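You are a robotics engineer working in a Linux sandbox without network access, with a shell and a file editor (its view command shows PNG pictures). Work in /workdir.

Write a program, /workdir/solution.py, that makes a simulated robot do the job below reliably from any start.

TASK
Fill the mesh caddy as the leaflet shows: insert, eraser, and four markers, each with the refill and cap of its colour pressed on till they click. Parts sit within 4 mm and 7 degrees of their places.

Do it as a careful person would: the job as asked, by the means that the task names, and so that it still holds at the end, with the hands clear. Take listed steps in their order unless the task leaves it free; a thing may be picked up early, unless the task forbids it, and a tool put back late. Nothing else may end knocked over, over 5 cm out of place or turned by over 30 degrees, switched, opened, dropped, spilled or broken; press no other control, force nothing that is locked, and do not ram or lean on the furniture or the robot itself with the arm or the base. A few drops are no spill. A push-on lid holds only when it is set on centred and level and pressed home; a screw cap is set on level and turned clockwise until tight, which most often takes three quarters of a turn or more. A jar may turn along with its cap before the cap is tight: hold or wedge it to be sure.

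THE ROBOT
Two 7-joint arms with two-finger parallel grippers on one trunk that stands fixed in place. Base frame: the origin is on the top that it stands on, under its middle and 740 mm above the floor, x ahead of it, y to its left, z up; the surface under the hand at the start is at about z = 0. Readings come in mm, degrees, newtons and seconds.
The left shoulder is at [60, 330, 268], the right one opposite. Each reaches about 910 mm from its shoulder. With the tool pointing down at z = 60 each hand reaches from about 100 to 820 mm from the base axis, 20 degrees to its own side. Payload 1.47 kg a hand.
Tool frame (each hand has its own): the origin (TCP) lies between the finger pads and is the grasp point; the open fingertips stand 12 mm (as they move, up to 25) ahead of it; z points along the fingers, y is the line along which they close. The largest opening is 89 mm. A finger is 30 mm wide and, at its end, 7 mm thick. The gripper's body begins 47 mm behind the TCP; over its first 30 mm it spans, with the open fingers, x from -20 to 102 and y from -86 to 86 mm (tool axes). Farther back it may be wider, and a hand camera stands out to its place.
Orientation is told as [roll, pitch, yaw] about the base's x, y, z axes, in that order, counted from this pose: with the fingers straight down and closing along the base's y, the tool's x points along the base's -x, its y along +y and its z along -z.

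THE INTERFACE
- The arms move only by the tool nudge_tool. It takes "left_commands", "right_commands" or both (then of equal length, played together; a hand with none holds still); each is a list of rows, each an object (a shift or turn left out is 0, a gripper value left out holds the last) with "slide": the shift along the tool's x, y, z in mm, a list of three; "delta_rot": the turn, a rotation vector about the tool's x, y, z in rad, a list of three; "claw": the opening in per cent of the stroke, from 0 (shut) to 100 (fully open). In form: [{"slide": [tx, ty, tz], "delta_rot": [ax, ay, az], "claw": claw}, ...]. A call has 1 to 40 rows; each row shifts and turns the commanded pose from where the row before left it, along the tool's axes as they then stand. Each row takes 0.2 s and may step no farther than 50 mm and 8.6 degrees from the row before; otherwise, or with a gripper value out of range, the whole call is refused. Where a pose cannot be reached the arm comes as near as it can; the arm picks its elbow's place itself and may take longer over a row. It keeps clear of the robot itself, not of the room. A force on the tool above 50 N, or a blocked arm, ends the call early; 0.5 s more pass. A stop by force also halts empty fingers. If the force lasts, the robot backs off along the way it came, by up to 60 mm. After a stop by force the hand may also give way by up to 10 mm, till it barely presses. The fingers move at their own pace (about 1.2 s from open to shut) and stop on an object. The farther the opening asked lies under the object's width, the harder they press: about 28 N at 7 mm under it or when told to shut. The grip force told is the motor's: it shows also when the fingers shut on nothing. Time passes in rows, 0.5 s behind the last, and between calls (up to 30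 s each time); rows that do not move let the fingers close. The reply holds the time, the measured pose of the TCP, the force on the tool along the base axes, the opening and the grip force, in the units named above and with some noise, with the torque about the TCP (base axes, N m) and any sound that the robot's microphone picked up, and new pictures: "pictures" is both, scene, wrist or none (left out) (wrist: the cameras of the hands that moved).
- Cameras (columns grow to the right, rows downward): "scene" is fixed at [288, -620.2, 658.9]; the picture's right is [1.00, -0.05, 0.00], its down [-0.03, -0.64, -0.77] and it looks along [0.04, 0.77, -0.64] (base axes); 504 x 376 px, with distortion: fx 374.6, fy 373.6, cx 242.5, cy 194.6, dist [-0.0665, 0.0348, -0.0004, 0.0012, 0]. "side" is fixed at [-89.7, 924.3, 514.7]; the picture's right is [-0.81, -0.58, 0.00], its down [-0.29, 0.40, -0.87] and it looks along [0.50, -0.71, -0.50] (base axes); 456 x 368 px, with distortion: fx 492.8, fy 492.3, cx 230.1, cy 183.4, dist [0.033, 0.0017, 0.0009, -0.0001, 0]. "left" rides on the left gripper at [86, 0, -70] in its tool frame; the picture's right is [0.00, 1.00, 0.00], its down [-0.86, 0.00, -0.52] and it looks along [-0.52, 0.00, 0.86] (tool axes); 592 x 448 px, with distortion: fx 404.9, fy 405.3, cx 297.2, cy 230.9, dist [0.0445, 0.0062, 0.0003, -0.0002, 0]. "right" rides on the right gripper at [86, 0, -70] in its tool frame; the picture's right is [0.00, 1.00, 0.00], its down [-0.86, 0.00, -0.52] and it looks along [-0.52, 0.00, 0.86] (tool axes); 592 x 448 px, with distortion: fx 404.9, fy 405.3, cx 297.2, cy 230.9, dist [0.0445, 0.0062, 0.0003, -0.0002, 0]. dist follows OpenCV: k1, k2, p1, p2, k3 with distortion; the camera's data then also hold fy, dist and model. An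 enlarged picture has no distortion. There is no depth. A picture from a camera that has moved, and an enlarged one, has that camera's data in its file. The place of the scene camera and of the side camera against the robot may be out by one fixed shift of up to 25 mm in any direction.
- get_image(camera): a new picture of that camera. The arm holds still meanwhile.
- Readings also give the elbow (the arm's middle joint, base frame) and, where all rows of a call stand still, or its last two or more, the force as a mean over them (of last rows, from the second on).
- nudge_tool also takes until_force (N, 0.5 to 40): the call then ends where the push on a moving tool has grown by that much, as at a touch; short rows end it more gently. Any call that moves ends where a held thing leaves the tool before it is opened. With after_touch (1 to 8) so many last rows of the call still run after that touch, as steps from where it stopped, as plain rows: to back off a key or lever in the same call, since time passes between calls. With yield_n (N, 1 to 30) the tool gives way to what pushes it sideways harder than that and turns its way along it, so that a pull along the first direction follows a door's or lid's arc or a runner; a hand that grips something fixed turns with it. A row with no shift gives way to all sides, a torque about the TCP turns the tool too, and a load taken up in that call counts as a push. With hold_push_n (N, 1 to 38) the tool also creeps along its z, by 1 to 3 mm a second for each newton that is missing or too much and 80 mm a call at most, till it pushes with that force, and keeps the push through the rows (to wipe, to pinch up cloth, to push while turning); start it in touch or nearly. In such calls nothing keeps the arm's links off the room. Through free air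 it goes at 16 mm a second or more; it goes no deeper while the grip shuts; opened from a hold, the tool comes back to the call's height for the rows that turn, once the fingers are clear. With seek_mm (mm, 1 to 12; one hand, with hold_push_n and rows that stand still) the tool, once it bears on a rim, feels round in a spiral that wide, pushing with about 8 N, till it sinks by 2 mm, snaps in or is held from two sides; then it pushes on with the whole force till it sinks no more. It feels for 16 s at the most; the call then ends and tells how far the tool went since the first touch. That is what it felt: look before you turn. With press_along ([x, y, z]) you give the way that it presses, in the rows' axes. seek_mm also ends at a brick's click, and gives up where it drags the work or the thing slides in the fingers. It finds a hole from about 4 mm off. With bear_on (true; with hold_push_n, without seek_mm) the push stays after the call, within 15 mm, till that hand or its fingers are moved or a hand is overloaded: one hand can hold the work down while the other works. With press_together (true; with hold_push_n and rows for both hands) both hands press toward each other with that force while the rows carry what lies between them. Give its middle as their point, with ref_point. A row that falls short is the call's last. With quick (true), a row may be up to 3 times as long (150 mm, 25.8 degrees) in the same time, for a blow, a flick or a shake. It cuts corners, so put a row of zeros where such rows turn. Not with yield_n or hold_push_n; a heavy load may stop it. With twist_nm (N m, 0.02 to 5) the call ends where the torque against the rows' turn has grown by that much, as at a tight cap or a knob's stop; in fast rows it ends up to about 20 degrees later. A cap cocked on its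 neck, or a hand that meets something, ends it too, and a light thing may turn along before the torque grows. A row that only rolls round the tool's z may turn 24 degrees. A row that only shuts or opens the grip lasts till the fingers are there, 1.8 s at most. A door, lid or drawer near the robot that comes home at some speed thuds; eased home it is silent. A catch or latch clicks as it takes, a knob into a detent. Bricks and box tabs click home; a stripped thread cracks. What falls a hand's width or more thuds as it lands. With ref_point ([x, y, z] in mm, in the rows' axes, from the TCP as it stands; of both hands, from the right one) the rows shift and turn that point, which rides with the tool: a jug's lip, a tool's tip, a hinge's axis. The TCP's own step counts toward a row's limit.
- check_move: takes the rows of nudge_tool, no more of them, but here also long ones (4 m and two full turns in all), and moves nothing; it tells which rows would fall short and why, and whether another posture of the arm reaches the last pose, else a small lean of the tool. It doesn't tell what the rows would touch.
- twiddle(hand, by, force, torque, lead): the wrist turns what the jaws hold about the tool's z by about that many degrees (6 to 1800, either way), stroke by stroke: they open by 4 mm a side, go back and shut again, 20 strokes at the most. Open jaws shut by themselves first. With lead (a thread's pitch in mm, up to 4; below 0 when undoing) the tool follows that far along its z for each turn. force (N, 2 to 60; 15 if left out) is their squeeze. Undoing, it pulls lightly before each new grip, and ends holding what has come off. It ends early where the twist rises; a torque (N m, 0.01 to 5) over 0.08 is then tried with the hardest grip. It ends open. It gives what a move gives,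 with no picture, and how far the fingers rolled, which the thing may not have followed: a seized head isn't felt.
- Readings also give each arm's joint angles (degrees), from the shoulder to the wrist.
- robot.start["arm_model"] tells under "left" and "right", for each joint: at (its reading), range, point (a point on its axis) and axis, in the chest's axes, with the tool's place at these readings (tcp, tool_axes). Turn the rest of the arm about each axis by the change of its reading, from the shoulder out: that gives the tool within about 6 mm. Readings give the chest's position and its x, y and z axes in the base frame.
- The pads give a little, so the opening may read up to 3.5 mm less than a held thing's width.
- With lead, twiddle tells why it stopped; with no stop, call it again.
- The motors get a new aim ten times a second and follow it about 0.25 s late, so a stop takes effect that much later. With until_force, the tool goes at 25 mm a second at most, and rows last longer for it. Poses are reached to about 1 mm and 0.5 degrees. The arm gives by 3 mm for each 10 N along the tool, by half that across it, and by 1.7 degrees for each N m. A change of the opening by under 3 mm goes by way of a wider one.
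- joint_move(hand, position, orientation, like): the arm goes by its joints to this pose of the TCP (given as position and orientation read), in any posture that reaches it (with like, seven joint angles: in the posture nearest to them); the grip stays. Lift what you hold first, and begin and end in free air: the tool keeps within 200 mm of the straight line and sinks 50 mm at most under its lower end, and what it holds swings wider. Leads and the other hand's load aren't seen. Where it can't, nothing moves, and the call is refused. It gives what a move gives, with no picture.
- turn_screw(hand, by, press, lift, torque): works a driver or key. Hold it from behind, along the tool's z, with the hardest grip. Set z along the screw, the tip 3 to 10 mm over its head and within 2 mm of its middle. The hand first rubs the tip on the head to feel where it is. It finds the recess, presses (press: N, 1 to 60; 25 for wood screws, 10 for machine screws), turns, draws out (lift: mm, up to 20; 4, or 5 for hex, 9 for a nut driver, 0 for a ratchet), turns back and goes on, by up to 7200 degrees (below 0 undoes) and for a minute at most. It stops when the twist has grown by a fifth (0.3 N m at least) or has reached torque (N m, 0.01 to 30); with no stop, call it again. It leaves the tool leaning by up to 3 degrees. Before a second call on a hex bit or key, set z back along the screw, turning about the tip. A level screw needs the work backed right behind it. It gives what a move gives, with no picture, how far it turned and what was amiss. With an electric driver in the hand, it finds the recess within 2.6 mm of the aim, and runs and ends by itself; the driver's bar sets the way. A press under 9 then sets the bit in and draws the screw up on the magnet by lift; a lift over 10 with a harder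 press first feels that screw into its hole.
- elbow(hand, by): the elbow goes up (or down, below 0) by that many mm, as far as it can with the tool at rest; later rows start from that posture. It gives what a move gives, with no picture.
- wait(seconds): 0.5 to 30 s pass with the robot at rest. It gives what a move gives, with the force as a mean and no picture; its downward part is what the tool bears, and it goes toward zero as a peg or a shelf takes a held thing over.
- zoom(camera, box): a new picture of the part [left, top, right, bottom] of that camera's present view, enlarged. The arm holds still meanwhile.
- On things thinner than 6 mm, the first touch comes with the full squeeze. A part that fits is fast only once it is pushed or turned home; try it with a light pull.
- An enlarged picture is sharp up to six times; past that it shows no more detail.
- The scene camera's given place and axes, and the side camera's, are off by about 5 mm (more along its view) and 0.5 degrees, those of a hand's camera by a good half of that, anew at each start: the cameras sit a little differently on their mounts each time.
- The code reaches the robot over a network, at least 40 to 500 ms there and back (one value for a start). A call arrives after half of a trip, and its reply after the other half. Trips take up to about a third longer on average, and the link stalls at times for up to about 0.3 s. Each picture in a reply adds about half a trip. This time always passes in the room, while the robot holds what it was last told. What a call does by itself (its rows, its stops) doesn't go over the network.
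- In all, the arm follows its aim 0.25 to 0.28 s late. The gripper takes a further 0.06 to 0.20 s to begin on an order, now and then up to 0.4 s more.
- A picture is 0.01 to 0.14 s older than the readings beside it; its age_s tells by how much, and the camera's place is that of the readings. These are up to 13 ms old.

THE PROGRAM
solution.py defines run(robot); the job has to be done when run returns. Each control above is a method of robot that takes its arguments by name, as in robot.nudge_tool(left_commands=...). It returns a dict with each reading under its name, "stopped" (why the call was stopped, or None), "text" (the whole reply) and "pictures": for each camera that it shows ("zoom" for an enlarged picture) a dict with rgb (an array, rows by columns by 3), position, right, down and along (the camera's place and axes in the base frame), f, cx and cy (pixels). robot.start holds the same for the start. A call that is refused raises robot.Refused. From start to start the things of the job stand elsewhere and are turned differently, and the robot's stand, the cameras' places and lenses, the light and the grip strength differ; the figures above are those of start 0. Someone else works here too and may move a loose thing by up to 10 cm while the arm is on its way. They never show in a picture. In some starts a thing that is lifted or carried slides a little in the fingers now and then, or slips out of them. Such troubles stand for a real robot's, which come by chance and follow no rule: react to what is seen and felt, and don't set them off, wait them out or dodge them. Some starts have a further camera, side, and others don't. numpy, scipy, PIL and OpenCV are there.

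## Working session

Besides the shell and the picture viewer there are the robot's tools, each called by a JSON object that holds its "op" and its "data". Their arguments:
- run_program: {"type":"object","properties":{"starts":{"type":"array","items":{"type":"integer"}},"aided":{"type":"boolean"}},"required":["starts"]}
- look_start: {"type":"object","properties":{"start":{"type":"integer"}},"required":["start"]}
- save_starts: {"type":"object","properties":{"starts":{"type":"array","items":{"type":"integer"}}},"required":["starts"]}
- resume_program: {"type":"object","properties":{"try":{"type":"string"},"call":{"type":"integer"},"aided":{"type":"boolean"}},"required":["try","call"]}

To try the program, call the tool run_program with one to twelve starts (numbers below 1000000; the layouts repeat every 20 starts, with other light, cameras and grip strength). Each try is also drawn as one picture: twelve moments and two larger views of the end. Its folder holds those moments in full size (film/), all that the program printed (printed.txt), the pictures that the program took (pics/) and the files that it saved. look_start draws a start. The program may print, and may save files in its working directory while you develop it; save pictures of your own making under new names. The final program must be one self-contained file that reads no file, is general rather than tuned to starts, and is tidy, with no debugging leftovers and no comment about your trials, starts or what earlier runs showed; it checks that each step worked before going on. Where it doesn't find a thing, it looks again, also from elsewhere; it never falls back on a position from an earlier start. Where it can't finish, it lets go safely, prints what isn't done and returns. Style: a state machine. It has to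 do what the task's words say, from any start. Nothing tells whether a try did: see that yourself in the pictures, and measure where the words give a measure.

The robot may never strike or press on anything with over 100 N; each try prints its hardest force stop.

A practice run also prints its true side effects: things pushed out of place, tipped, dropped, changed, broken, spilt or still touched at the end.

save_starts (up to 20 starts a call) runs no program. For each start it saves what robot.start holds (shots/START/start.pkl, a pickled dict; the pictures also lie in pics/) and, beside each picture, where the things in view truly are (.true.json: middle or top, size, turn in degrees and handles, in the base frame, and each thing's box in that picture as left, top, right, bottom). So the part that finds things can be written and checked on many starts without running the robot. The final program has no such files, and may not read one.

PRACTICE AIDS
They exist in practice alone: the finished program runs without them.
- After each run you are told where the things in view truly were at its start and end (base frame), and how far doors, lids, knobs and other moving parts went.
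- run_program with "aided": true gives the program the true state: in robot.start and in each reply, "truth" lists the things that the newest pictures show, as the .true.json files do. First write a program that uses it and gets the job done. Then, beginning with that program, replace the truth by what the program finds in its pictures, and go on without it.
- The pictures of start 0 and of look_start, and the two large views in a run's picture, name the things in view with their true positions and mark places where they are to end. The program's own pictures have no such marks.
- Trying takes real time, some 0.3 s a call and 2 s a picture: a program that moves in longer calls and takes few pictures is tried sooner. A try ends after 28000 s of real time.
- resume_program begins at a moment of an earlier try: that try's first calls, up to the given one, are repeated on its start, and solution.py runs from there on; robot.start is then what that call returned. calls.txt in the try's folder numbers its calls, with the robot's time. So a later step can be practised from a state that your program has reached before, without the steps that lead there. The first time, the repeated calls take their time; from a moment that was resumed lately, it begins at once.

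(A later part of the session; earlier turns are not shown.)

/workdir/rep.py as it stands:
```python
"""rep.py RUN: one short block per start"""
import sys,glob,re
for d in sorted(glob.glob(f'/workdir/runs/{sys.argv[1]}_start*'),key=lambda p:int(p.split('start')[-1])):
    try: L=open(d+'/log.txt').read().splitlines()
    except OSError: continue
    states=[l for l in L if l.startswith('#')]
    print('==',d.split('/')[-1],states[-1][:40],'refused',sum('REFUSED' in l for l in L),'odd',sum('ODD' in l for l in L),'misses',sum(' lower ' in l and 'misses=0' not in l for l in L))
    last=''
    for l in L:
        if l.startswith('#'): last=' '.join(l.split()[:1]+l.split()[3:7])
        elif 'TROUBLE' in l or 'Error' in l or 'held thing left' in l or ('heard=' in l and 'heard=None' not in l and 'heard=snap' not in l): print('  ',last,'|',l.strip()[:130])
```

```bash
cd /workdir && cat src/p5_job.py
```

```text
# ----------------------------------------------------------------------- job

# upright, lying: where along the part the pads take it, as a height and its growth with
# the tool's lean. entry: how far over its seat it first meets what takes it. inside: how
# far over its seat it is surely in. drops: how far over its seat it may be let go to keep
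# the fingers clear. play: the step of a search for the hole.
Handling = namedtuple('Handling', 'upright lying entry inside drops play')
HANDLING = {
    'insert': Handling((38, 15), None, 40, 28, (2, 4, 6, 10), 0.8),
    'barrel': Handling((62, 11), (54, 30), 52, 38, (0, 4, 10, 20), 2),
    'refill': Handling((67.7, 5), (76, 0), 66, 54, (0, 10, 25), 1.3),
    'cap': Handling((25, 0), (12, 21), 38, 12, (0,), 1.5),
    'eraser': Handling((18, 10), None, 20, 16, (), 1.5),
}
CLICKING = ('refill', 'cap')
FINGER_ROOM, COLUMN_ROOM, LIFT, HOVER = 10, 40, 45, 6
HARDEST_PUSH = 20
LEAST_WRIST_BEND = 20   # with a straighter wrist the arm may refuse to carry a part away
# How far off a seated part may seem; once it is level and down, the walls keep it in place.
TOLERANCE = np.array([7, 7, 3, 5, 5, 5])
MOST_SETBACKS = 8
# Where to try next after meeting a rim, in steps of the play along the tool's x and y.
SEARCH = [(0, 0), (0, 0), (1, 0), (-1, 0), (0, 1), (0, -1), (2, 0), (-2, 0), (1, 1), (-1, -1), (1, -1), (-1, 1)]

Step = namedtuple('Step', 'part base seat')
# The plans by which a hand takes a part, and where it is to be laid aside if it cannot be seated.
Way = namedtuple('Way', 'hand plans aside')


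def spins(part):
    """The turns about its axis that leave a part looking the same."""
    return np.array([turn(Z, angle) for angle in range(0, 360, 15 if part.kind in ROUND else 180)])


def span(part, hold):
    """How wide a part is between the pads; `hold` is its pose in the tool frame."""
    return part.size[2 if abs(hold[1, 2]) > 0.7 else 1]


def gripper_around(width):
    """The spheres of the gripper, both shut on a part of that width and opened from it."""
    return np.vstack([gripper_spheres(width)[:-BODY_SPHERES], gripper_spheres(width + FINGER_ROOM)])


def top_grasp(width, tips, lean):
    """The tool's pose with the fingertips at a point; a lean below 0 brings the camera lower."""
    return frame(tips) @ turn(Y, lean) @ TOOL_DOWN @ frame(-fingertip(width) * Z)


def side_grasp(part, height, depth, lean, rolls=(0,)):
    """The tool's pose on a lying part with a corner of the pads `depth` under its axis, and its spins."""
    side = np.sign(lean)
    on_top = inverse(part.pose) @ along(part.pose[:3, 3], part.axis, side * Z + 0.001 * X)
    return (top_grasp(part.size[1], [-side * depth, 0, height], lean) @ frame(-side * PAD_HALF_WIDTH * X),
            np.array([on_top @ turn(Z, roll) for roll in rolls]))


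def grasps(part):
    """The ways to take a part, cheapest first: a cost, the tool's pose on it, and its spins."""
    handling, width = HANDLING[part.kind], part.size[1]
    if part.upright:
        for cost, lean in ((0, 0), (2, -15), (4, 15), (5, -30), (9, 30), (10, -45), (16, 45), (18, -60)):
            height = np.dot(handling.upright, [1, abs(np.sin(np.radians(lean)))])
            yield cost, top_grasp(width, height * Z, lean), spins(part)
    elif handling.lying:
        for cost, lean in ((0, -40), (1, -50), (2, -30), (3, -60), (6, -75), (10, -90), (16, 90), (16, 75)):
            height = np.dot(handling.lying, [1, abs(np.sin(np.radians(lean)))])
            yield cost, *side_grasp(part, height, width / 2 - 1.5, lean)


def spare_grasps(part):
    """Further ways to take a part; they do for laying it aside, not for seating it."""
    if part.kind not in ROUND:
        for up, across in product((X, -X, Y, -Y, Z, -Z), (Y, -Y, Z, -Z)):
            if part.pose[2, :3] @ up > 0.5 and up @ across == 0:
                axes = np.array([np.cross(across, up), across, up])
                length, width, height = np.abs(axes) @ part.size
                for lean, end in ((0, 0), (-20, 0), (20, 0), (0, -1), (0, 1), (-45, -1), (45, 1)):
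                    tips = [end * (length / 2 - 16), 0, height / 2 - 16]
                    yield 15, from_axes(part.middle, *axes) @ top_grasp(width, tips, lean), np.eye(4)[None]
    elif not part.upright:
        tilt, reach = np.degrees(np.arccos(part.axis[2])), max((p.radius, p.high) for p in part.pieces)[1]
        rolls, slant = (range(0, 360, 30), 40) if tilt > 150 else ((0, -18, 18, -36, 36), 25)
        for place, side, lean in product(np.linspace(-1, 1, 5), (-1, 1), (0, -slant, slant)):
            height = np.interp(place, [-1, 1], [10, reach + 20])
            yield 15 + 8 * place ** 2, *side_grasp(part, height, part.size[1] / 6, side * (tilt + lean), rolls)
        # A lying cap is short enough to be taken by its ends.
        if part.kind == 'cap' and abs(tilt - 90) < 30:
            up = unit(part.pose[2, :3] * [1, 1, 0])
            for across, offset, lean in product((Z, -Z), (0, -6, 6, -12, 12), (0, -20, 20)):
                ends = from_axes(part.middle, np.cross(across, up), across, up)
                yield 25 + abs(offset), ends @ top_grasp(CAP_HEIGHT, [offset, 0, -3], lean), np.eye(4)[None]


def stances(part):
    """The ways to set a part down: the one from which it is best taken, and those that lead to it."""
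    lying = resting_poses(part)[1]
    ends = [frame(part.size[0] / 2 * Z) @ turn(Y, pitch) for pitch in (-90, 90)]
    handy, *others = {'cap': [frame(), lying], 'barrel': [lying], 'refill': [lying]}.get(part.kind, [frame(), *ends])
    return handy, [] if part.upright else others


def landings(step):
    """The poses, in the frame of its base, in which a part may be let go, with their costs."""
    if step.part.kind != 'eraser':
        return [(3 * drop, frame(drop * Z) @ step.seat) for drop in HANDLING[step.part.kind].drops]
    # The gripper has to lean away from the markers: the outer edge is set down first.
    edge = frame(-step.part.size[1] / 2 * Y)
    return [(roll - 16, step.seat @ frame(Y) @ edge @ turn(X, roll) @ inverse(edge))
            for roll in (16, 19, 22, 26)]


class Job:
    """The state machine: each state is a method that returns the next state.

    begin -> survey -> choose, and from there for each part
        approach -> grip -> lift -> carry -> align -> lower
        -> press -> centre (refills and caps) -> release -> inspect -> choose
    until choose leads to finish. It turns to calibrate, measure, examine or revisit
    when something has to be known first. A part that needs another grasp goes by
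    way of put_down, a cap held upside down by way of turn_over. Any trouble leads
    to recover, and too many in a row lead to give_up.
    """

    def __init__(self, robot):
        desk = self.desk = Desk(robot)
        self.stages = [
            [Step(desk.insert, desk.caddy, frame([0, COMPARTMENT_Y, CADDY_FLOOR]))],
            [Step(barrel, desk.insert, frame(x * X)) for barrel, x in zip(desk.barrels, HOLES)],
            [Step(refill, barrel, frame((BARREL_LENGTH - REFILL_COLLAR) * Z))
             for refill, barrel in zip(desk.refills, desk.barrels)],
            [Step(cap, barrel, frame(BARREL_SHOULDER * Z)) for cap, barrel in zip(desk.caps, desk.barrels)],
            [Step(desk.eraser, desk.caddy, frame([0, TRAY_Y, CADDY_FLOOR]))],
        ]
        self.steps = {step.part: step for stage in self.stages for step in stage}
        self.done = set()
        self.setbacks = 0       # since the last step was done
        self.step = self.hand = self.plans = None
        self.planned = None     # the part's pose for which the plans were made
        self.grasp = None       # the tool's pose in the frame of the part to be taken
        self.width = 0          # how wide the part is between the pads
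        self.aside = None       # where the part is to be laid for a better grasp, if it has to be
        self.landing = None     # the part's pose in the frame of its base when it is let go
        self.misses = 0         # how often the part has met a rim
        self.unchecked = False  # whether the part has left the fingers and not been seen since

    def run(self):
        state = self.begin
        while state:
            try:
                state = state()
            except (Trouble, self.desk.robot.Refused) as trouble:
                print(f'Setback: {trouble}.')
                self.setbacks += 1
                state = self.recover if self.setbacks <= MOST_SETBACKS else self.give_up

    # Plans

    def plan_taking(self, hand, part, grasp, turns):
        gripper, load = gripper_around(span(part, inverse(grasp))), part.spheres(inverse(grasp))
        works = part.pose @ turns @ grasp
        lifted = np.vstack([gripper, swinging(part, inverse(grasp))])
        paths = [paths_to(works, LIFT * Z, lifted, slant) for slant in (0, 1.2)]
        return hand.plan(np.vstack(paths), np.repeat([0., 3], len(works)), gripper,
                         None if self.needs_pressing(part) else load, part)

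    def paths_to_seat(self, step, hold, poses):
        """The tool's paths for poses of the part in the frame of its base."""
        rise = HANDLING[step.part.kind].entry + HOVER - (poses[:, 2, 3] - step.seat[2, 3]).clip(0, 25)
        works = step.base.pose @ poses @ inverse(hold)
        return paths_to(works, np.outer(rise, step.base.axis), step.part.spheres(hold))

    def plan_seating(self, hand, step, hold):
        costs, poses = zip(*landings(step))
        turns = spins(step.part)
        paths = self.paths_to_seat(step, hold, np.vstack([pose @ turns for pose in poses]))
        return hand.plan(paths, np.repeat(costs, len(turns)), gripper_around(span(step.part, hold)),
                         step.part.spheres(hold), step.part)

    def plan_putting(self, hand, part, hold, pose):
        turns, drops = spins(part), np.array([0, 4, 10])
        works = np.vstack([frame(drop * Z) @ pose @ turns @ inverse(hold) for drop in drops])
        gripper, load = gripper_around(span(part, hold)), part.spheres(hold)
        paths = paths_to(works, LIFT * Z, np.vstack([gripper, swinging(part, hold)]))
        clear = clearance([BACK_CORNERS], *swept(paths, gripper, load)) > 0
        return hand.plan(paths, np.where(clear, np.repeat(5. * drops, len(turns)), np.inf), gripper, load, part)

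    def hands_for(self, part):
        """The nearer hand first; no camera can be calibrated while the insert is astray."""
        hands = [hand for hand in self.desk.hands if hand.calibrated or not self.desk.strays]
        return sorted(hands, key=lambda hand: -part.centre[1] * hand.mirror[1])

    def best_way(self, step):
        """The best way to take the part so that it can be seated, or None."""
        best, least = None, np.inf
        for hand in self.hands_for(step.part):
            for cost, grasp, turns in grasps(step.part):
                cost += 0.02 * np.linalg.norm(step.part.centre - hand.arm.shoulder)
                taking = cost + 20 < least and self.plan_taking(hand, step.part, grasp, turns)
                if taking and cost + taking[0].cost + 10 < least:
                    in_seat = self.needs_pressing(step.part)
                    onward = taking if in_seat else self.plan_seating(hand, step, inverse(grasp))
                    if onward and cost + taking[0].cost + onward[0].cost < least:
                        best, least = Way(hand, taking, None), cost + taking[0].cost + onward[0].cost
        return best

    def ways_aside(self, part, asides):
        """The best way to take the part and set it down, for each of the poses that has one."""
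        takings = [(cost + plans[0].cost, hand, inverse(grasp), plans)
                   for hand in self.hands_for(part) for cost, grasp, turns in (*grasps(part), *spare_grasps(part))
                   for plans in [[plan for plan in self.plan_taking(hand, part, grasp, turns)
                                  if plan.posture[5] > LEAST_WRIST_BEND]] if plans]
        for aside in asides:
            best, least = None, np.inf
            for cost, hand, hold, plans in sorted(takings, key=lambda taking: taking[0]):
                putting = cost + 10 < least and self.plan_putting(hand, part, hold, aside)
                if putting and cost + putting[0].cost < least:
                    best, least = Way(hand, plans, aside), cost + putting[0].cost
            if best:
                yield best

    def way_round(self, step):
        """A way to set the part down where it can be taken and seated, or stood up for that; or None."""
        part, pose = step.part, step.part.pose
        handy, others = stances(part)
        goals = self.desk.free_poses(part, handy, part.centre)
        halfway = [aside for stance in others for aside in self.desk.free_poses(part, stance, part.centre)]
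        for way in self.ways_aside(part, goals + halfway):
            part.pose = way.aside
            onward = self.best_way(step) or (stances(part)[1] and any(self.ways_aside(part, goals)))
            part.pose = pose
            if onward:
                return way
        return None

    def place(self, thing):
        """Where a thing belongs, going by the caddy's pose alone."""
        step = self.steps.get(thing)
        return self.place(step.base) @ step.seat if step else thing.pose

    def open_steps(self):
        """What is left of the first unfinished stage, the seats that are hardest to reach first."""
        for stage in self.stages:
            steps = [step for step in stage if step.part not in self.done]
            if steps:
                side = sum(step.part.centre[1] for step in steps)
                shoulder = self.desk.hands[int(side < 0)].arm.shoulder
                return sorted(steps, key=lambda step: -np.linalg.norm(self.place(step.part)[:3, 3] - shoulder))
        return []

    # Checks

    def holds_part(self):
        return -6 < self.hand.opening - self.width < 4.5

    def check_grip(self):
        if not self.holds_part():
            raise Trouble(f'the {self.step.part.name} is not in the fingers')

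    def needs_pressing(self, part):
        """Whether a marker's part stands in its seat already, though not home."""
        return part in self.desk.seats and part.kind in ROUND

    def clicked(self):
        return any(word in sound for sound in self.desk.sounds for word in ('snap', 'click'))

    def height_over_seat(self):
        seat = self.step.base.pose @ self.step.seat
        return (self.hand.pose @ self.hand.hold - seat)[:3, 3] @ self.step.base.axis

    def come_down(self, pose):
        if not self.hand.slide(pose, 5, guard=5):
            self.hand.shun()
            raise Trouble(f'the {self.hand.side} hand met something on its way down')

    def assume_seated(self):
        """A part that has left the fingers is first looked for in its seat."""
        self.hand.load, self.unchecked = None, True
        self.desk.seat(*self.step)

    def let_go(self):
        """Lower the part until it touches something, and leave it there."""
        hand = self.hand
        high = hand.aim
        with suppress(Trouble):
            hand.slide(frame(-high[2, 3] * Z) @ high, 5, guard=3)
        hand.open_to(hand.opening + FINGER_ROOM)
        hand.load = None
        hand.slide(high)

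    # States

    def begin(self):
        for hand in self.desk.hands:
            hand.rise(290)
        return self.survey

    def survey(self):
        self.desk.survey()
        return self.resume()

    def choose(self):
        """Pick the next part, the hand for it and the way to take it."""
        if self.desk.missing():
            return self.survey
        if self.unchecked:
            return self.revisit
        steps = self.open_steps()
        if not steps:
            return self.finish
        for self.step in steps:
            if self.step.part in self.desk.doubtful:
                return self.examine
        options = product((self.best_way, self.way_round), steps)
        for planner, self.step in sorted(options, key=lambda option: option[1].part not in self.desk.strays):
            way = planner(self.step)
            if way:
                (self.hand, self.plans, self.aside), self.planned = way, self.step.part.pose
                self.width = span(self.step.part, inverse(self.plans[0].path[-1]) @ self.planned)
                if self.uncalibrated():
                    return self.calibrate
                located = self.desk.measured and self.step.base is not self.desk.caddy
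                return self.approach if located or self.aside is not None else self.measure
        raise Trouble(f'there is no way to take and seat the {steps[0].part.name}')

    def uncalibrated(self):
        """The hands whose cameras have to be calibrated now, while the insert's holes are free."""
        return [hand for hand in self.desk.hands
                if not hand.calibrated and (hand is self.hand or self.desk.insert in self.done)]

    def calibrate(self):
        for hand in self.uncalibrated():
            self.desk.calibrate(hand)
        return self.choose

    def examine(self):
        desk, part = self.desk, self.step.part
        self.hand = self.hands_for(part)[0]
        if part in desk.strays:
            desk.locate(self.hand, part)
        if part.kind == 'cap' and not part.upright:
            desk.tell_ends(self.hand, part)
        desk.doubtful.remove(part)
        return self.choose

    def measure(self):
        self.desk.measure_caddy(self.hand)
        return self.approach

    def approach(self):
        """Come down to just over the part and see exactly where it is."""
        hand, part = self.hand, self.step.part
        hand.other.park()
        hand.travel(self.plans)
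        hand.open_to(self.width + FINGER_ROOM)
        planned, path = self.planned, hand.path
        views = [self.desk.look(hand)]
        self.come_down((part.pose @ inverse(planned) @ path)[1])
        views.append(self.desk.look(hand))
        # Seen in part, the insert may have been taken for one hole further on.
        further = [part.pose @ frame(side * HOLE_PITCH * X) for side in (-1, 1)]
        starts = further if part.kind == 'insert' else AROUND @ part.pose
        if part not in self.desk.strays and self.desk.refine(part, views, NEARLY_STILL, starts) < FOUND:
            self.desk.unseat(part)
            self.desk.strays.add(part)
            raise Trouble(f'the {part.name} is not where it was')
        self.grasp = inverse(planned) @ path[-1]
        hand.path = part.pose @ inverse(planned) @ path
        if np.isinf(hand.crowding(hand.path[None], gripper_around(self.width), ignore=part, margin=0)[0]):
            raise Trouble(f'there is too little room around the {part.name}')
        return self.grip

    def grip(self):
        hand, part = self.hand, self.step.part
        work = hand.path[-1]
        self.come_down(work + 0.2 * (hand.path[1] - work))
        hand.settle(fingertip(hand.opening) * Z[None])
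        if not hand.slide(work, 2, guard=4) and hand.pose[2, 3] - work[2, 3] > 3:
            hand.shun()
            raise Trouble(f'the fingers met something at the {part.name}')
        hand.open_to(0)
        self.check_grip()
        # The pads centre and align the part; only the error in their plane remains.
        error = untwist(inverse(hand.pose) @ work) * [1, 0, 1, 0, 1, 0]
        hand.load, hand.hold = part, twist(error) @ inverse(self.grasp)
        in_seat = self.needs_pressing(part)
        self.desk.unseat(part)
        self.misses = 0
        self.desk.sounds.clear()
        return self.press if in_seat else self.lift

    def lift(self):
        """Raise the part; one that lies at the foot of the arm is first drawn away from it."""
        hand, column = self.hand, self.hand.arm.column
        part = hand.load.at(hand.aim @ hand.hold)
        spheres = part.spheres(frame(30 * Z) @ part.pose)
        lack = COLUMN_ROOM - clearance([column], spheres[:, :3], spheres[:, 3])
        if lack > 0:
            shift = frame(lack * unit((part.centre - column.centre) * [1, 1, 0]))
            hand.slide(frame(2 * Z) @ shift @ hand.aim, 4)
            hand.path = shift @ hand.path
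        hand.withdraw()
        self.check_grip()
        return self.carry if self.aside is None else self.put_down

    def carry(self):
        hand, step = self.hand, self.step
        hand.other.park()
        hand.travel(self.plan_seating(hand, step, hand.hold))
        self.check_grip()
        self.landing = inverse(step.base.pose) @ hand.path[-1] @ hand.hold
        self.sight()
        self.come_down(hand.path[1] + 0.5 * (hand.path[0] - hand.path[1]))
        self.sight()
        self.come_down(hand.path[1])
        return self.align

    def sight(self):
        """See how the part sits in the fingers and where its base is, and lay the path anew."""
        hand, step = self.hand, self.step
        view = self.desk.look(hand)
        self.check_grip()
        self.desk.refine_hold(view)
        if self.desk.absent(self.desk.caddy, view, seen=0.2):
            self.desk.put(self.desk.caddy, None)
            raise Trouble('the caddy is not where it was')
        if step.base is not self.desk.caddy:
            self.desk.refine(step.base, [view], SEATED, AROUND @ step.base.pose)
        paths = self.paths_to_seat(step, hand.hold, self.landing[None])
        if np.isinf(hand.crowding(paths, gripper_around(self.width), margin=-1)[0]):
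            raise Trouble(f'there is too little room to seat the {step.part.name} as it is held')
        hand.path = paths[0]

    def align(self):
        """Bring the part exactly over its seat."""
        hand, part = self.hand, self.step.part
        self.sight()
        sideways = unit(hand.aim[:3, 1] * [1, 1, 0])
        offset = np.dot(SEARCH[self.misses], [np.cross(sideways, Z), sideways])
        hand.path = frame(HANDLING[part.kind].play * offset) @ hand.path
        hand.slide(hand.path[1], 5)
        ends = np.outer([-1, 1], [0 if part.kind in ROUND else part.size[0] / 2, 0, 0])
        hand.settle(apply(hand.hold, ends))
        return self.lower

    def lower(self):
        """Feel the part into its seat."""
        hand, part = self.hand, self.step.part
        handling, (_, near, work) = HANDLING[part.kind], hand.path
        way = work - near
        inside = near + way * min((handling.entry + HOVER - handling.inside) / np.linalg.norm(way), 1)
        if hand.slide(inside, 1, guard=3):
            hand.slide(work, 2 if part.kind in ROUND else 1, guard=3)
        self.check_grip()
        if hand.aim[2, 3] > inside[2, 3] + 2:
            on_nib = part.kind == 'cap' and self.height_over_seat() > handling.entry - 4
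            hand.slide(near, 5)
            self.misses += 1
            if on_nib and self.misses > 3:
                return self.turn_over
            if self.misses == len(SEARCH):
                self.misses, self.desk.measured = 0, False
                raise Trouble(f'the {part.name} does not go into the {self.step.base.name}')
            return self.align
        reaches_seat = self.landing[2, 3] < self.step.seat[2, 3] + 1
        return self.press if part.kind in CLICKING and reaches_seat else self.release

    def turn_over(self):
        """A cap that keeps meeting the nib is held with its closed end down."""
        self.hand.hold = self.hand.hold @ CAP_FLIPPED
        self.desk.last_poses[self.step.part] = self.desk.last_poses[self.step.part] @ CAP_FLIPPED
        self.aside = self.desk.last_poses[self.step.part]
        raise Trouble(f'the {self.step.part.name} is upside down')

    def press(self):
        """Push the part down by small steps, and straight, until it clicks."""
        hand, down = self.hand, -self.step.base.axis
        for _ in range(25):
            if self.clicked() or -hand.read('ft_force') @ down > HARDEST_PUSH or self.height_over_seat() < -5:
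                break
            drift = (hand.aim - hand.pose)[:3, 3]
            hand.slide(frame(down) @ hand.aim, lead=0.7 * (drift - down * (drift @ down)))
        hand.slide(frame(down * (down @ (hand.pose - hand.aim)[:3, 3])) @ hand.aim, 2)
        return self.centre if self.clicked() and self.desk.measured else self.release

    def centre(self):
        """Carry the marker back to the middle of its place: pressing shifts it in its hole."""
        hand, step = self.hand, self.step
        error = (self.place(step.part) - hand.aim @ hand.hold)[:3, 3] * [1, 1, 0]
        hand.slide(frame(np.clip(error, -3, 3) + Z) @ hand.aim, 2)
        hand.settle(hand.hold[None, :3, 3], 0.6)
        self.desk.put(step.base, self.place(step.base))
        return self.release

    def release(self):
        hand, step = self.hand, self.step
        hand.open_to(self.width + FINGER_ROOM)
        self.assume_seated()
        hand.slide(frame(LIFT * step.base.axis) @ hand.aim, 5)
        return self.inspect

    def inspect(self):
        view = self.desk.look(self.hand)
        self.hand.withdraw()
        return self.judge([view])

    def revisit(self):
        spot = self.step.part.centre
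        return self.judge(self.desk.circle(self.hand, spot, 2 * [(260, 0)], (0.6,), enlarged=1.25))

    def judge(self, views):
        """See whether the part sits as it should."""
        step, part = self.step, self.step.part
        self.unchecked = False
        caught = [frame(5 * Z) @ part.pose, frame(10 * Z) @ part.pose, step.base.pose @ landings(step)[0][1]]
        if self.desk.refine(part, views, JUST_SEATED, caught) < FOUND and not self.clicked():
            self.desk.unseat(part)
            self.desk.strays.add(part)
            self.desk.measured = False
            raise Trouble(f'the {part.name} is not in the {step.base.name}')
        error = untwist(inverse(step.seat) @ self.desk.seats[part][1])
        if not (self.clicked() if part.kind in CLICKING else np.all(np.abs(error) < TOLERANCE)):
            raise Trouble(f'the {part.name} is not home in the {step.base.name}')
        self.desk.seat(part, step.base, step.seat)
        self.done.add(part)
        self.setbacks = 0
        return self.choose

    def recover(self):
        """Get clear of the work and find out what the setback has left behind."""
        hand = self.hand
        self.desk.doubtful |= self.desk.strays
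        if hand:
            if hand.load and not self.holds_part():
                self.assume_seated()
            if not hand.load and len(hand.path):
                hand.open_to(self.width + FINGER_ROOM)
            hand.withdraw()
        return self.survey if self.desk.missing() else self.resume()

    def resume(self):
        """After a setback a part is tried again as it is held, unless it hides a caddy to be measured."""
        if not (self.hand and self.hand.load):
            return self.choose
        located = self.desk.measured or self.step.base is not self.desk.caddy
        return self.carry if located and self.aside is None and self.setbacks % 3 else self.put_down

    def put_down(self):
        """Lay the part aside as it lay before, so that it can be taken anew."""
        hand, part = self.hand, self.step.part
        before = self.desk.last_poses[part]
        spots = self.desk.free_poses(part, before, before[:3, 3])
        hand.other.park()
        for spot in spots if self.aside is None else [self.aside, *spots]:
            plans = self.plan_putting(hand, part, hand.hold, spot)
            if plans:
                break
        hand.travel(plans)
        self.come_down(hand.path[1])
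        hand.settle(hand.hold[None, :3, 3])
        hand.slide(hand.path[2], 2, guard=3)
        hand.open_to(self.width + FINGER_ROOM)
        hand.load = None
        self.desk.put(part, spot)
        self.desk.doubtful |= self.desk.strays
        hand.withdraw()
        return self.choose

    def finish(self):
        for hand in self.desk.hands:
            hand.park()
        print('The caddy is filled.')

    def give_up(self):
        """Let go of any part as gently as can be, and get the hands clear."""
        self.desk.things = [thing for thing in self.desk.things if thing not in self.desk.missing()]
        for action in (self.put_down, self.let_go):
            if self.hand and self.hand.load:
                with suppress(Trouble, self.desk.robot.Refused):
                    action()
        for hand in self.desk.hands:
            with suppress(Trouble, self.desk.robot.Refused):
                hand.park()
        print(f'Not done: {", ".join(part.name for part in self.steps if part not in self.done)}.')


def run(robot):
    Job(robot).run()
```

```bash
cd /workdir && python3 rep.py 034 | cut -c1-170 | head -120
```

```text
== 034_start400 #1127 t=1933.2 r=1994 finish eraser left refused 3 odd 23 misses 0
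   #77 carry insert right w=46.0 | #79 nudge_tool t=137.5 stopped=None heard=thud
   #77 carry insert right w=46.0 | TROUBLE injected drop
   #80 revisit insert right w=0.0 | TROUBLE the insert is not in the caddy
   #258 approach insert right w=88.5 | TROUBLE the insert is not where it was
   #746 carry blue cap right | #748 nudge_tool t=1341.0 stopped=None heard=thud
   #746 carry blue cap right | TROUBLE injected drop
   #749 revisit blue cap right | TROUBLE the blue cap is not in the blue barrel
   #1021 carry eraser left w=50.1 | #1023 nudge_tool t=1776.1 stopped=None heard=thud
   #1021 carry eraser left w=50.1 | TROUBLE injected drop
   #1024 revisit eraser left w=0.0 | TROUBLE the eraser is not in the caddy
== 034_start401 #1354 t=2192.4 r=2237 put_down red cap r refused 0 odd 22 misses 0
   #81 carry insert right w=45.9 | #83 nudge_tool t=137.7 stopped=None heard=thud
   #81 carry insert right w=45.9 | TROUBLE injected drop
   #84 revisit insert right w=0.0 | TROUBLE the insert is not in the caddy
   #171 grip insert right w=61.7 | TROUBLE the fingers met something at the insert
   #200 grip insert right w=55.7 | TROUBLE the right hand met something on its way down
   #226 grip insert right w=55.9 | TROUBLE the fingers met something at the insert
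   #876 carry red cap right | #878 nudge_tool t=1493.0 stopped=None heard=thud
   #876 carry red cap right | TROUBLE injected drop
   #879 revisit red cap right | TROUBLE the red cap is not in the red barrel
   #958 grip red cap left | TROUBLE the red cap is not in the fingers
   #1019 grip red cap left | TROUBLE the red cap is not in the fingers
   #1078 grip red cap left | TROUBLE the red cap is not in the fingers
   #1138 grip red cap left | TROUBLE the red cap is not in the fingers
   #1195 grip red cap left | TROUBLE the red cap is not in the fingers
   #1354 carry red cap right | TROUBLE the right arm finds no way to the work
   #1354 carry red cap right | TROUBLE the right arm finds no way to the work
== 034_start403 #1038 t=1711.8 r=1767 finish eraser left refused 0 odd 21 misses 0
   #110 carry insert right w=46.2 | #112 nudge_tool t=197.2 stopped=None heard=thud
   #110 carry insert right w=46.2 | TROUBLE injected drop
   #113 revisit insert right w=0.0 | TROUBLE the insert is not in the caddy
   #570 inspect black refill right | TROUBLE the black refill is not home in the black barrel
   #706 carry red cap right | TROUBLE injected drop
   #709 revisit red cap right | TROUBLE the red cap is not home in the red barrel
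   #823 carry eraser left w=49.9 | #825 nudge_tool t=1321.4 stopped=None heard=thud
   #823 carry eraser left w=49.9 | TROUBLE injected drop
   #826 revisit eraser left w=0.0 | TROUBLE the eraser is not in the caddy
== 034_start404 #1194 t=1987.3 r=2177 finish eraser left refused 0 odd 25 misses 0
   #113 carry insert right w=45.9 | #115 nudge_tool t=193.9 stopped=None heard=thud
   #113 carry insert right w=45.9 | TROUBLE injected drop
   #116 revisit insert right w=0.1 | TROUBLE the insert is not in the caddy
   #678 carry green cap right | #680 nudge_tool t=1188.3 stopped=None heard=thud
   #678 carry green cap right | TROUBLE injected drop
   #681 revisit green cap right | TROUBLE the green cap is not in the green barrel
   #975 carry eraser right w=50.0 | #977 nudge_tool t=1607.1 stopped=None heard=thud
   #975 carry eraser right w=50.0 | TROUBLE injected drop
   #978 revisit eraser right w=0.2 | TROUBLE the eraser is not in the caddy
== 034_start406 #1059 t=1713.4 r=1756 finish eraser left refused 0 odd 19 misses 0
   #76 carry insert right w=45.9 | #78 nudge_tool t=137.6 stopped=None heard=thud
   #76 carry insert right w=45.9 | TROUBLE injected drop
   #79 revisit insert right w=0.2 | TROUBLE the insert is not in the caddy
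   #554 carry black cap right | #556 nudge_tool t=949.5 stopped=None heard=thud
   #554 carry black cap right | TROUBLE injected drop
   #557 revisit black cap right | TROUBLE the black cap is not in the black barrel
   #869 carry eraser left w=49.9 | #871 nudge_tool t=1418.6 stopped=None heard=thud
   #869 carry eraser left w=49.9 | TROUBLE injected drop
   #872 revisit eraser left w=0.0 | TROUBLE the eraser is not in the caddy
   #954 lift eraser left w=49.9 | #956 nudge_tool t=1554.5 stopped=stopped in row 6 (left hand): the held thing left the tool; the commanded pose is now the measure
   #954 lift eraser left w=49.9 | TROUBLE a move of the left hand ended early
   #956 revisit eraser left w=0.3 | TROUBLE the eraser is not in the caddy
== 034_start411 #1072 t=1861.7 r=2027 finish eraser righ refused 0 odd 24 misses 0
   #91 lift insert right w=46.0 | #93 nudge_tool t=168.3 stopped=stopped in row 3 (right hand): the held thing left the tool; the commanded pose is now the measured
   #91 lift insert right w=46.0 | TROUBLE a move of the right hand ended early
   #93 revisit insert right w=0.0 | TROUBLE the insert is not in the caddy
   #164 carry insert right w=45.9 | #166 nudge_tool t=310.5 stopped=None heard=thud
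   #164 carry insert right w=45.9 | TROUBLE injected drop
   #167 revisit insert right w=0.0 | TROUBLE the insert is not in the caddy
   #733 carry red cap right | #735 nudge_tool t=1321.7 stopped=None heard=thud
   #733 carry red cap right | TROUBLE injected drop
   #736 revisit red cap right | TROUBLE the red cap is not in the red barrel
   #973 carry eraser right w=50.0 | TROUBLE injected drop
   #976 revisit eraser right w=0.0 | TROUBLE the eraser is not in the caddy
== 034_start412 #1019 t=1665.9 r=1703 finish eraser left refused 0 odd 16 misses 0
   #80 carry insert right w=45.9 | #82 nudge_tool t=145.0 stopped=None heard=thud
   #80 carry insert right w=45.9 | TROUBLE injected drop
   #83 revisit insert right w=0.0 | TROUBLE the insert is not in the caddy
   #623 carry blue cap right | #625 nudge_tool t=1044.2 stopped=None heard=thud
   #623 carry blue cap right | TROUBLE injected drop
   #626 revisit blue cap right | TROUBLE the blue cap is not in the blue barrel
   #752 carry blue cap right | TROUBLE the right arm finds no way to the work
   #917 carry eraser left w=49.9 | TROUBLE injected drop
   #920 revisit eraser left w=0.0 | TROUBLE the eraser is not in the caddy
== 034_start414 #334 t=692.9 r=891 give_up insert right  refused 0 odd 16 misses 0
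   #78 carry insert right w=46.1 | #80 nudge_tool t=149.4 stopped=None heard=thud
   #78 carry insert right w=46.1 | TROUBLE injected drop
   #81 revisit insert right w=0.2 | TROUBLE the insert is not in the caddy
   #219 put_down insert right w=45.8 | #220 joint_move t=470.3 stopped=stopped (right hand): the held thing left the tool; the commanded pose is now the measured one hea
   #219 put_down insert right w=45.8 | TROUBLE the right arm was stopped on its way
   #220 revisit insert right w=0.0 | TROUBLE the insert is not in the caddy
   #272 choose insert right w=89.0 | TROUBLE there is no way to take and seat the insert
   #286 choose insert right w=89.0 | TROUBLE there is no way to take and seat the insert
   #303 choose insert right w=89.0 | TROUBLE there is no way to take and seat the insert
   #319 choose insert right w=89.0 | TROUBLE there is no way to take and seat the insert
   #334 choose insert right w=89.0 | TROUBLE there is no way to take and seat the insert
== 034_start415 #1142 t=2029.5 r=2156 finish eraser righ refused 0 odd 25 misses 1
   #81 carry insert right w=46.0 | #83 nudge_tool t=152.9 stopped=None heard=thud
   #81 carry insert right w=46.0 | TROUBLE injected drop
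   #84 revisit insert right w=0.0 | TROUBLE the insert is not in the caddy
   #183 lift insert right w=45.8 | #185 nudge_tool t=393.8 stopped=stopped in row 4 (right hand): the held thing left the tool; the commanded pose is now the measure
   #183 lift insert right w=45.8 | TROUBLE a move of the right hand ended early
   #185 revisit insert right w=0.0 | TROUBLE the insert is not in the caddy
   #721 carry black cap right | #723 nudge_tool t=1348.5 stopped=None heard=thud
   #721 carry black cap right | TROUBLE injected drop
   #724 revisit black cap right | TROUBLE the black cap is not in the black barrel
   #1038 carry eraser left w=50.2 | TROUBLE injected drop
   #1041 revisit eraser left w=0.0 | TROUBLE the eraser is not in the caddy
== 034_start417 #1428 t=2246.1 r=2348 give_up eraser lef refused 0 odd 21 misses 0
   #78 carry insert right w=46.1 | #80 nudge_tool t=132.2 stopped=None heard=thud
   #78 carry insert right w=46.1 | TROUBLE injected drop
   #81 revisit insert right w=0.2 | TROUBLE the insert is not in the caddy
   #855 carry green cap right | #857 nudge_tool t=1390.2 stopped=None heard=thud
   #855 carry green cap right | TROUBLE injected drop
   #858 revisit green cap right | TROUBLE the green cap is not in the green barrel
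   #1011 carry eraser left w=50.0 | #1013 nudge_tool t=1621.8 stopped=None heard=thud
   #1011 carry eraser left w=50.0 | TROUBLE injected drop
   #1014 revisit eraser left w=0.0 | TROUBLE the eraser is not in the caddy
   #1023 survey eraser left w=88.4 | TROUBLE the eraser is nowhere to be seen
   #1081 survey eraser left w=60.1 | TROUBLE the eraser is nowhere to be seen
   #1140 survey eraser left w=60.1 | TROUBLE the eraser is nowhere to be seen
```

```bash
cd /workdir && cat src/p4_desk.py
```

```text
# ---------------------------------------------------------------------- desk

# Rounds of camera places with the spots that they look at, for the left hand.
STATIONS = [
    [((330, 440, 440), (330, 440, 0)), ((360, 170, 440), (380, 170, 0)), ((270, 100, 430), (200, 100, 0))],
    [((230, 170, 400), (90, 170, 0)), ((240, 500, 400), (130, 470, 0))],
    [((350, 60, 440), (520, 60, 0)), ((420, 430, 440), (520, 430, 0)), ((330, 560, 440), (330, 660, 0))],
]
# What stands in for the things that have not been found yet.
UNSEEN = Thing('unseen', pose=frame([400, 0, 0]), pieces=[block(600, 1400, 0, 140)])
UNSEEN_LEAFLET = Thing('unseen', pose=frame([700, 0, 0]), pieces=[block(300, 1400, 0, 270)])


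def camera_poses(position, spot, pan=0):
    """Tool poses that put the camera there, looking at or beside the spot, for each roll of the picture."""
    first = along(position, unit(np.subtract(spot, position)), X)
    cameras = np.array([first @ turn(Z, roll) @ turn(Y, pan) for roll in range(0, 360, 15)])
    return cameras @ inverse(CAMERA_ON_TOOL)


class Desk:
    """The robot's hands and latest readings, and what is known of the things on the desk."""

    def __init__(self, robot):
        self.robot, self.readings, self.sounds = robot, robot.start, []
        self.hands = [Hand(self, side) for side in ('left', 'right')]
        self.leaflet, self.rack = Thing('leaflet', 'white'), Thing('rack', 'white')
        self.caddy, self.insert = Thing('caddy', 'black'), Thing('insert', 'black')
        self.eraser = Thing('eraser', 'yellow')
        self.barrels, self.refills, self.caps = (
            [Thing(kind, colour) for colour in COLOURS] for kind in ROUND)
        black, red, blue, green = self.refills
        # In the order of the search: each thing found helps to tell the later ones.
        self.things = [self.leaflet, self.caddy, self.insert, self.eraser, *self.caps, *self.barrels,
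                       red, self.rack, green, blue, black]
        self.seats = {}         # what a thing sits in, and its pose there
        self.last_poses = {}    # where lost things were
        self.strays = set()     # parts that have fallen and may lie in any way
        self.doubtful = set()   # strays and lying caps that have not had a close look yet
        self.views = []         # the pictures of the latest survey
        self.measured = False   # whether the caddy's pose is known exactly

    def call(self, control, **arguments):
        self.readings = getattr(self.robot, control)(**arguments)
        if self.readings.get('heard'):
            self.sounds.append(str(self.readings['heard']))
        return self.readings

    # What is known

    def known(self, ignore=None):
        return [thing for thing in self.things if thing.pose is not None and thing is not ignore]

    def unknown(self):
        loads = [hand.load for hand in self.hands]
        return [thing for thing in self.things
                if thing.pose is None and thing not in self.seats and thing not in loads]

    def missing(self):
        return [thing for thing in self.unknown() if thing not in (self.leaflet, self.rack)]

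    def obstacles(self, ignore=None):
        return ([*self.known(ignore), WALL] + [UNSEEN] * bool(self.missing())
                + [UNSEEN_LEAFLET] * (self.leaflet.pose is None))

    def scenery(self, thing):
        """What may hide the thing or stand behind it in a picture."""
        return [*self.known(thing), *MAST, *(hand.arm.column for hand in self.hands)]

    def open_scenery(self, thing):
        """Like scenery, for a part that may lie in the caddy and show through its mesh."""
        plate = Thing('caddy', 'black', self.caddy.pose, self.caddy.pieces[:1])
        return [plate if other is self.caddy else other for other in self.scenery(thing)]

    def riders(self, thing, pose=np.eye(4)):
        """Copies of all that sits in the thing, posed in its frame."""
        return [copy for rider, (base, seat) in self.seats.items() if base is thing
                for copy in (rider.at(pose @ seat), *self.riders(rider, pose @ seat))]

    def put(self, thing, pose):
        """Note a thing's pose, or None for one that is lost or taken; what sits in it goes along."""
        if pose is None and thing.pose is not None:
            self.last_poses[thing] = thing.pose
        if pose is not None and thing in self.seats:
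            base = self.seats[thing][0]
            self.seats[thing] = base, inverse(base.pose) @ pose
        thing.pose = pose
        self.measured &= thing is not self.caddy
        for rider, (base, seat) in list(self.seats.items()):
            if base is thing:
                self.put(rider, None if pose is None else pose @ seat)

    def seat(self, thing, base, pose):
        self.seats[thing] = base, pose
        self.strays.discard(thing)
        self.put(thing, None if base.pose is None else base.pose @ pose)

    def unseat(self, thing):
        self.seats.pop(thing, None)
        self.put(thing, None)

    def free_poses(self, part, stance, near):
        """Poses like `stance` on open parts of the desk near a point, if that stance is on the desk."""
        if apply(stance, part.vertices)[:, 2].min() > 2:
            return [stance]
        spots = np.mgrid[240:421:20, -460:461:20, :1].reshape(3, -1).T
        room = clearance(self.scenery(part), spots[:, None] + 20 * Z, 0, part.size.max() / 2 + 70)
        room -= 0.05 * np.abs(spots[:, 1]) + 0.1 * np.linalg.norm(spots - near, axis=1)
        poses = np.array([frame(spot) for spot in spots])
        here = frame(-part.at(stance).centre * [1, 1, 0]) @ stance
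        yaws = (0,) if part.kind in ROUND and abs(stance[2, 2]) > 0.9 else (0, 45, -45, 90, -90, 135, -135, 180)
        return [poses[i] @ turn(Z, yaw) @ here for i in distinct(part, poses, room, 5, 100) for yaw in yaws]

    # Looking

    def absent(self, thing, view, seen=SEEN):
        """Whether the view ought to show the thing, or what sits in it, and does not."""
        expected = False
        for member in (thing, *(self.seats if thing is self.caddy else ())):
            match = confirm(member, view, self.scenery(member), 4 if view.hand.calibrated else 10)[1]
            if match.share > seen and match.support > LOST:
                return False
            expected |= match.share > seen
        return expected

    def review(self, view):
        """Correct the poses of the loose things that the view shows; return those that are gone."""
        gone = []
        for thing in self.known(self.leaflet):
            if thing not in (*self.seats, *self.strays) and unit(view.pose[:3, 3] - thing.centre)[2] > 0.4:
                others = self.scenery(thing)
                trial, match = follow(thing, view, others)
                # A measurement from several sides counts for more than a small shift in one view.
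                stands = thing is self.caddy and self.measured and displacement(thing, trial.pose, thing.pose) < 10
                if match.share <= SEEN or match.support <= LOST:
                    if self.absent(thing, view):
                        gone.append(thing)
                elif view.hand.calibrated and not stands:
                    if match.support > max(view.match(thing, others, 3).support + 0.2, FOUND):
                        self.put(thing, trial.pose)
        for thing in gone:
            self.put(thing, None)
        return gone

    def hints(self, thing):
        standing = [refill for refill in self.refills
                    if refill.pose is not None and refill.upright and refill not in self.seats]
        if thing is self.leaflet:
            return leaflet_poses()
        if thing is self.rack and standing:
            return rack_poses(standing[0])
        if thing.kind == 'refill' and self.rack.pose is not None:
            return slot_poses(self.rack)
        if thing in self.last_poses and thing.kind not in ROUND:
            return poses_around(thing.at(self.last_poses[thing]), 112, 7, 42, 6)
        return ()

    def search(self, views, needed):
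        for thing in 2 * self.unknown():
            if thing.pose is None:
                pose, quality = find(thing, views, self.scenery(thing), self.hints(thing), self.riders(thing))
                if quality > (FOUND if thing is self.rack else needed):
                    self.put(thing, pose)
                    self.doubtful.discard(thing)
                    if thing in self.strays or (thing.kind == 'cap' and not thing.upright):
                        self.doubtful.add(thing)

    def search_fallen(self):
        """Look for the missing parts in every pose; what they hide may be found after them."""
        views = [view for view in self.views if view.hand.calibrated]
        for part in self.missing():
            if part is not self.caddy:
                pose, quality = find_fallen(part, views, self.open_scenery(part))
                if quality > LOST:
                    self.put(part, pose)
                    self.strays.add(part)
                    self.doubtful.add(part)
                    self.search(self.views, FOUND)

    def look(self, hand):
        """Look from where the hand is; it is a trouble if something has been moved."""
        view = hand.view()
        gone = self.review(view)
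        if gone:
            self.search([view], SURE)
            raise Trouble(f'the {gone[0].name} is not where it was')
        return view

    def survey(self):
        """Look over the desk from above, and from further places as long as something is missing."""
        self.views = []
        for stations, needed in zip(STATIONS, (FOUND + 0.12, FOUND + 0.06, FOUND)):
            for hand in sorted((hand for hand in self.hands if not hand.load), key=Hand.parked):
                hand.other.park()
                hand.open_to(FULL_OPENING)
                for position, spot in np.array(stations) * hand.mirror:
                    poses = camera_poses(position, spot)
                    with suppress(Trouble):
                        hand.visit(poses, 8 * np.abs(poses[:, 0, 1]))
                        self.views.append(hand.view())
                        self.review(self.views[-1])
            self.search(self.views, needed)
            if not self.unknown():
                return
        self.search_fallen()
        if self.missing():
            raise Trouble(f'the {self.missing()[0].name} is nowhere to be seen')

    def circle(self, hand, spot, sights, slopes, enlarged=1):
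        """Views of a spot from differing sides; `sights` lists their distances and pans.

        Enlarged views are for that spot alone: the rest of the desk is not reviewed in them.
        """
        hand.other.park()
        hand.open_to(FULL_OPENING)
        views, rays = [], [Z] + [Z + slope * heading(yaw) for slope in slopes for yaw in range(0, 360, 45)]
        for distance, pan in sights:
            poses = np.vstack([camera_poses(spot + distance * unit(ray), spot, pan) for ray in rays])
            taken = np.array([view.tool for view in views]).reshape(-1, 1, 4, 4)
            alike = (np.sum(taken[..., :3, :3] * poses[:, :3, :3], (-1, -2)) + 1) / 4
            hand.visit(poses, 25 * np.sum(alike ** 4, 0) + 10 * (1 + poses[:, 2, 2]), margin=35)
            views.append(self.look(hand) if hand.calibrated and enlarged == 1 else hand.view(enlarged))
        hand.withdraw()
        return views

    def calibrate(self, hand):
        """Find how the camera sits on the hand, from near and far views of the insert's holes."""
        views = self.circle(hand, self.insert.point(0, 0, INSERT_HEIGHT),
                            [(290, 19), (185, -10), (185, 10), (290, -19), (185, 0), (185, 0)], (0.35, 0.7))
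        trial, others = self.insert.at(self.insert.pose), self.scenery(self.insert)
        fit([trial], views, others, [16, 10, 6, 4, 3, 3, 3], hand=hand)
        if min(view.match(trial, others, 2.5).support for view in views) < FOUND:
            hand.mount = np.eye(4)
            self.put(self.caddy if self.insert in self.seats else self.insert, None)
            raise Trouble(f'the views of the {hand.side} camera do not agree')
        hand.calibrated = True
        for view in self.views:
            if view.hand is hand:
                self.review(view)
        if self.caddy.pose is not None:
            self.put(self.insert, trial.pose)

    def measure_caddy(self, hand):
        """Find exactly where the caddy is; a big load will hide it from the camera."""
        views = self.circle(hand, self.caddy.centre, 3 * [(280, 0)], (0.25,))
        if self.refine(self.caddy, views, NEARLY_STILL, AROUND @ self.caddy.pose) < FOUND:
            self.put(self.caddy, None)
            raise Trouble('the caddy is not where it was')
        for rider in list(self.seats):
            self.refine(rider, views, SEATED)
        self.measured = True

    def locate(self, hand, part):
        """See exactly how a stray lies; it is a stray no more if it rests on the desk as usual."""
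        views = self.circle(hand, part.centre, 4 * [(270, 0)], (0.4, 0.8), enlarged=1.25)
        others = self.open_scenery(part)
        pose, quality = max(find_fallen(part, views, others), fit_looks(part, views, others, FREE),
                            key=lambda result: result[1])
        rest, rest_quality = find(part, views, self.scenery(part))
        if rest_quality > FOUND and fit_looks(part.at(rest), views, others, ON_DESK)[1] > quality - 0.1:
            self.strays.remove(part)
            pose = rest
        elif quality < LOST:
            self.put(part, None)
            raise Trouble(f'the {part.name} is not where it was')
        self.put(part, pose)

    def tell_ends(self, hand, cap):
        """Tell the closed end of a lying cap from the open one by its bevel."""
        views = self.circle(hand, cap.centre, 3 * [(200, 0)], (0.25, 0.5), enlarged=3)
        others, ways = self.open_scenery(cap), [cap.pose, cap.pose @ CAP_FLIPPED]
        trials = [[cap.at(pose) for _ in views] for pose in ways]
        for copies in trials:
            for trial, view in zip(copies, views):
                fit([trial], [view], others, view.reaches(trial, 5), LYING_STILL)
        supports = [np.mean([view.match(trial, others, 2, skip=19).support for trial, view in zip(copies, views)])
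                    for copies in trials]
        if max(supports) < LOST:
            self.put(cap, None)
            raise Trouble(f'the {cap.name} is not where it was')
        self.put(cap, ways[np.argmax(supports)])

    def refine(self, thing, views, spread, starts=()):
        """Fit a thing closely to the views, also from other poses; return how well they bear it out."""
        others, tries = self.scenery(thing), []
        for start in (thing.pose, *starts):
            trial = thing.at(start)
            fit([trial], views, others, views[-1].reaches(trial, 1.5 * spread[0]), spread)
            supports, shares = np.transpose([view.match(trial, others) for view in views])
            handicap = 0.004 * min(np.linalg.norm((start - thing.pose)[:3, 3]), 10)
            tries.append((supports @ shares / max(shares.sum(), 0.25) - handicap, trial.pose))
        quality, pose = max(tries, key=lambda result: result[0])
        if quality > FOUND:
            self.put(thing, pose)
        return quality

    def refine_hold(self, view):
        """See how the load sits in the fingers now: it may have slid or swung."""
        load, held, others = view.load, view.load.pose, self.scenery(None)
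        pivot = view.tool @ frame((fingertip(view.hand.opening) - 10) * Z)

        def fitted(pose, spread):
            load.pose = pose
            fit([load], [view], others, view.reaches(load, 4), spread, pivot)
            return view.match(load, others, 3).support, load.pose

        support, pose = fitted(held, GRIPPED)
        if support < FOUND or displacement(load, pose, held) > 2:
            slides = np.mgrid[-15:16:3, :1, -9:22:3, :1, -40:41:4, :1].reshape(6, -1).T
            poses = pivot @ np.array([twist(slide) for slide in slides]) @ inverse(pivot) @ held
            starts = [held, *poses[distinct(load, poses, likeness(view, load, poses), 6, 4)]]
            tries = [(support, pose), *(fitted(start, SLIDING) for start in starts)]
            support, pose = max(tries, key=lambda result: result[0] - 0.01 * displacement(load, result[1], held))
        load.pose = pose if support > LOST else held
        view.hand.hold = inverse(view.tool) @ load.pose
```

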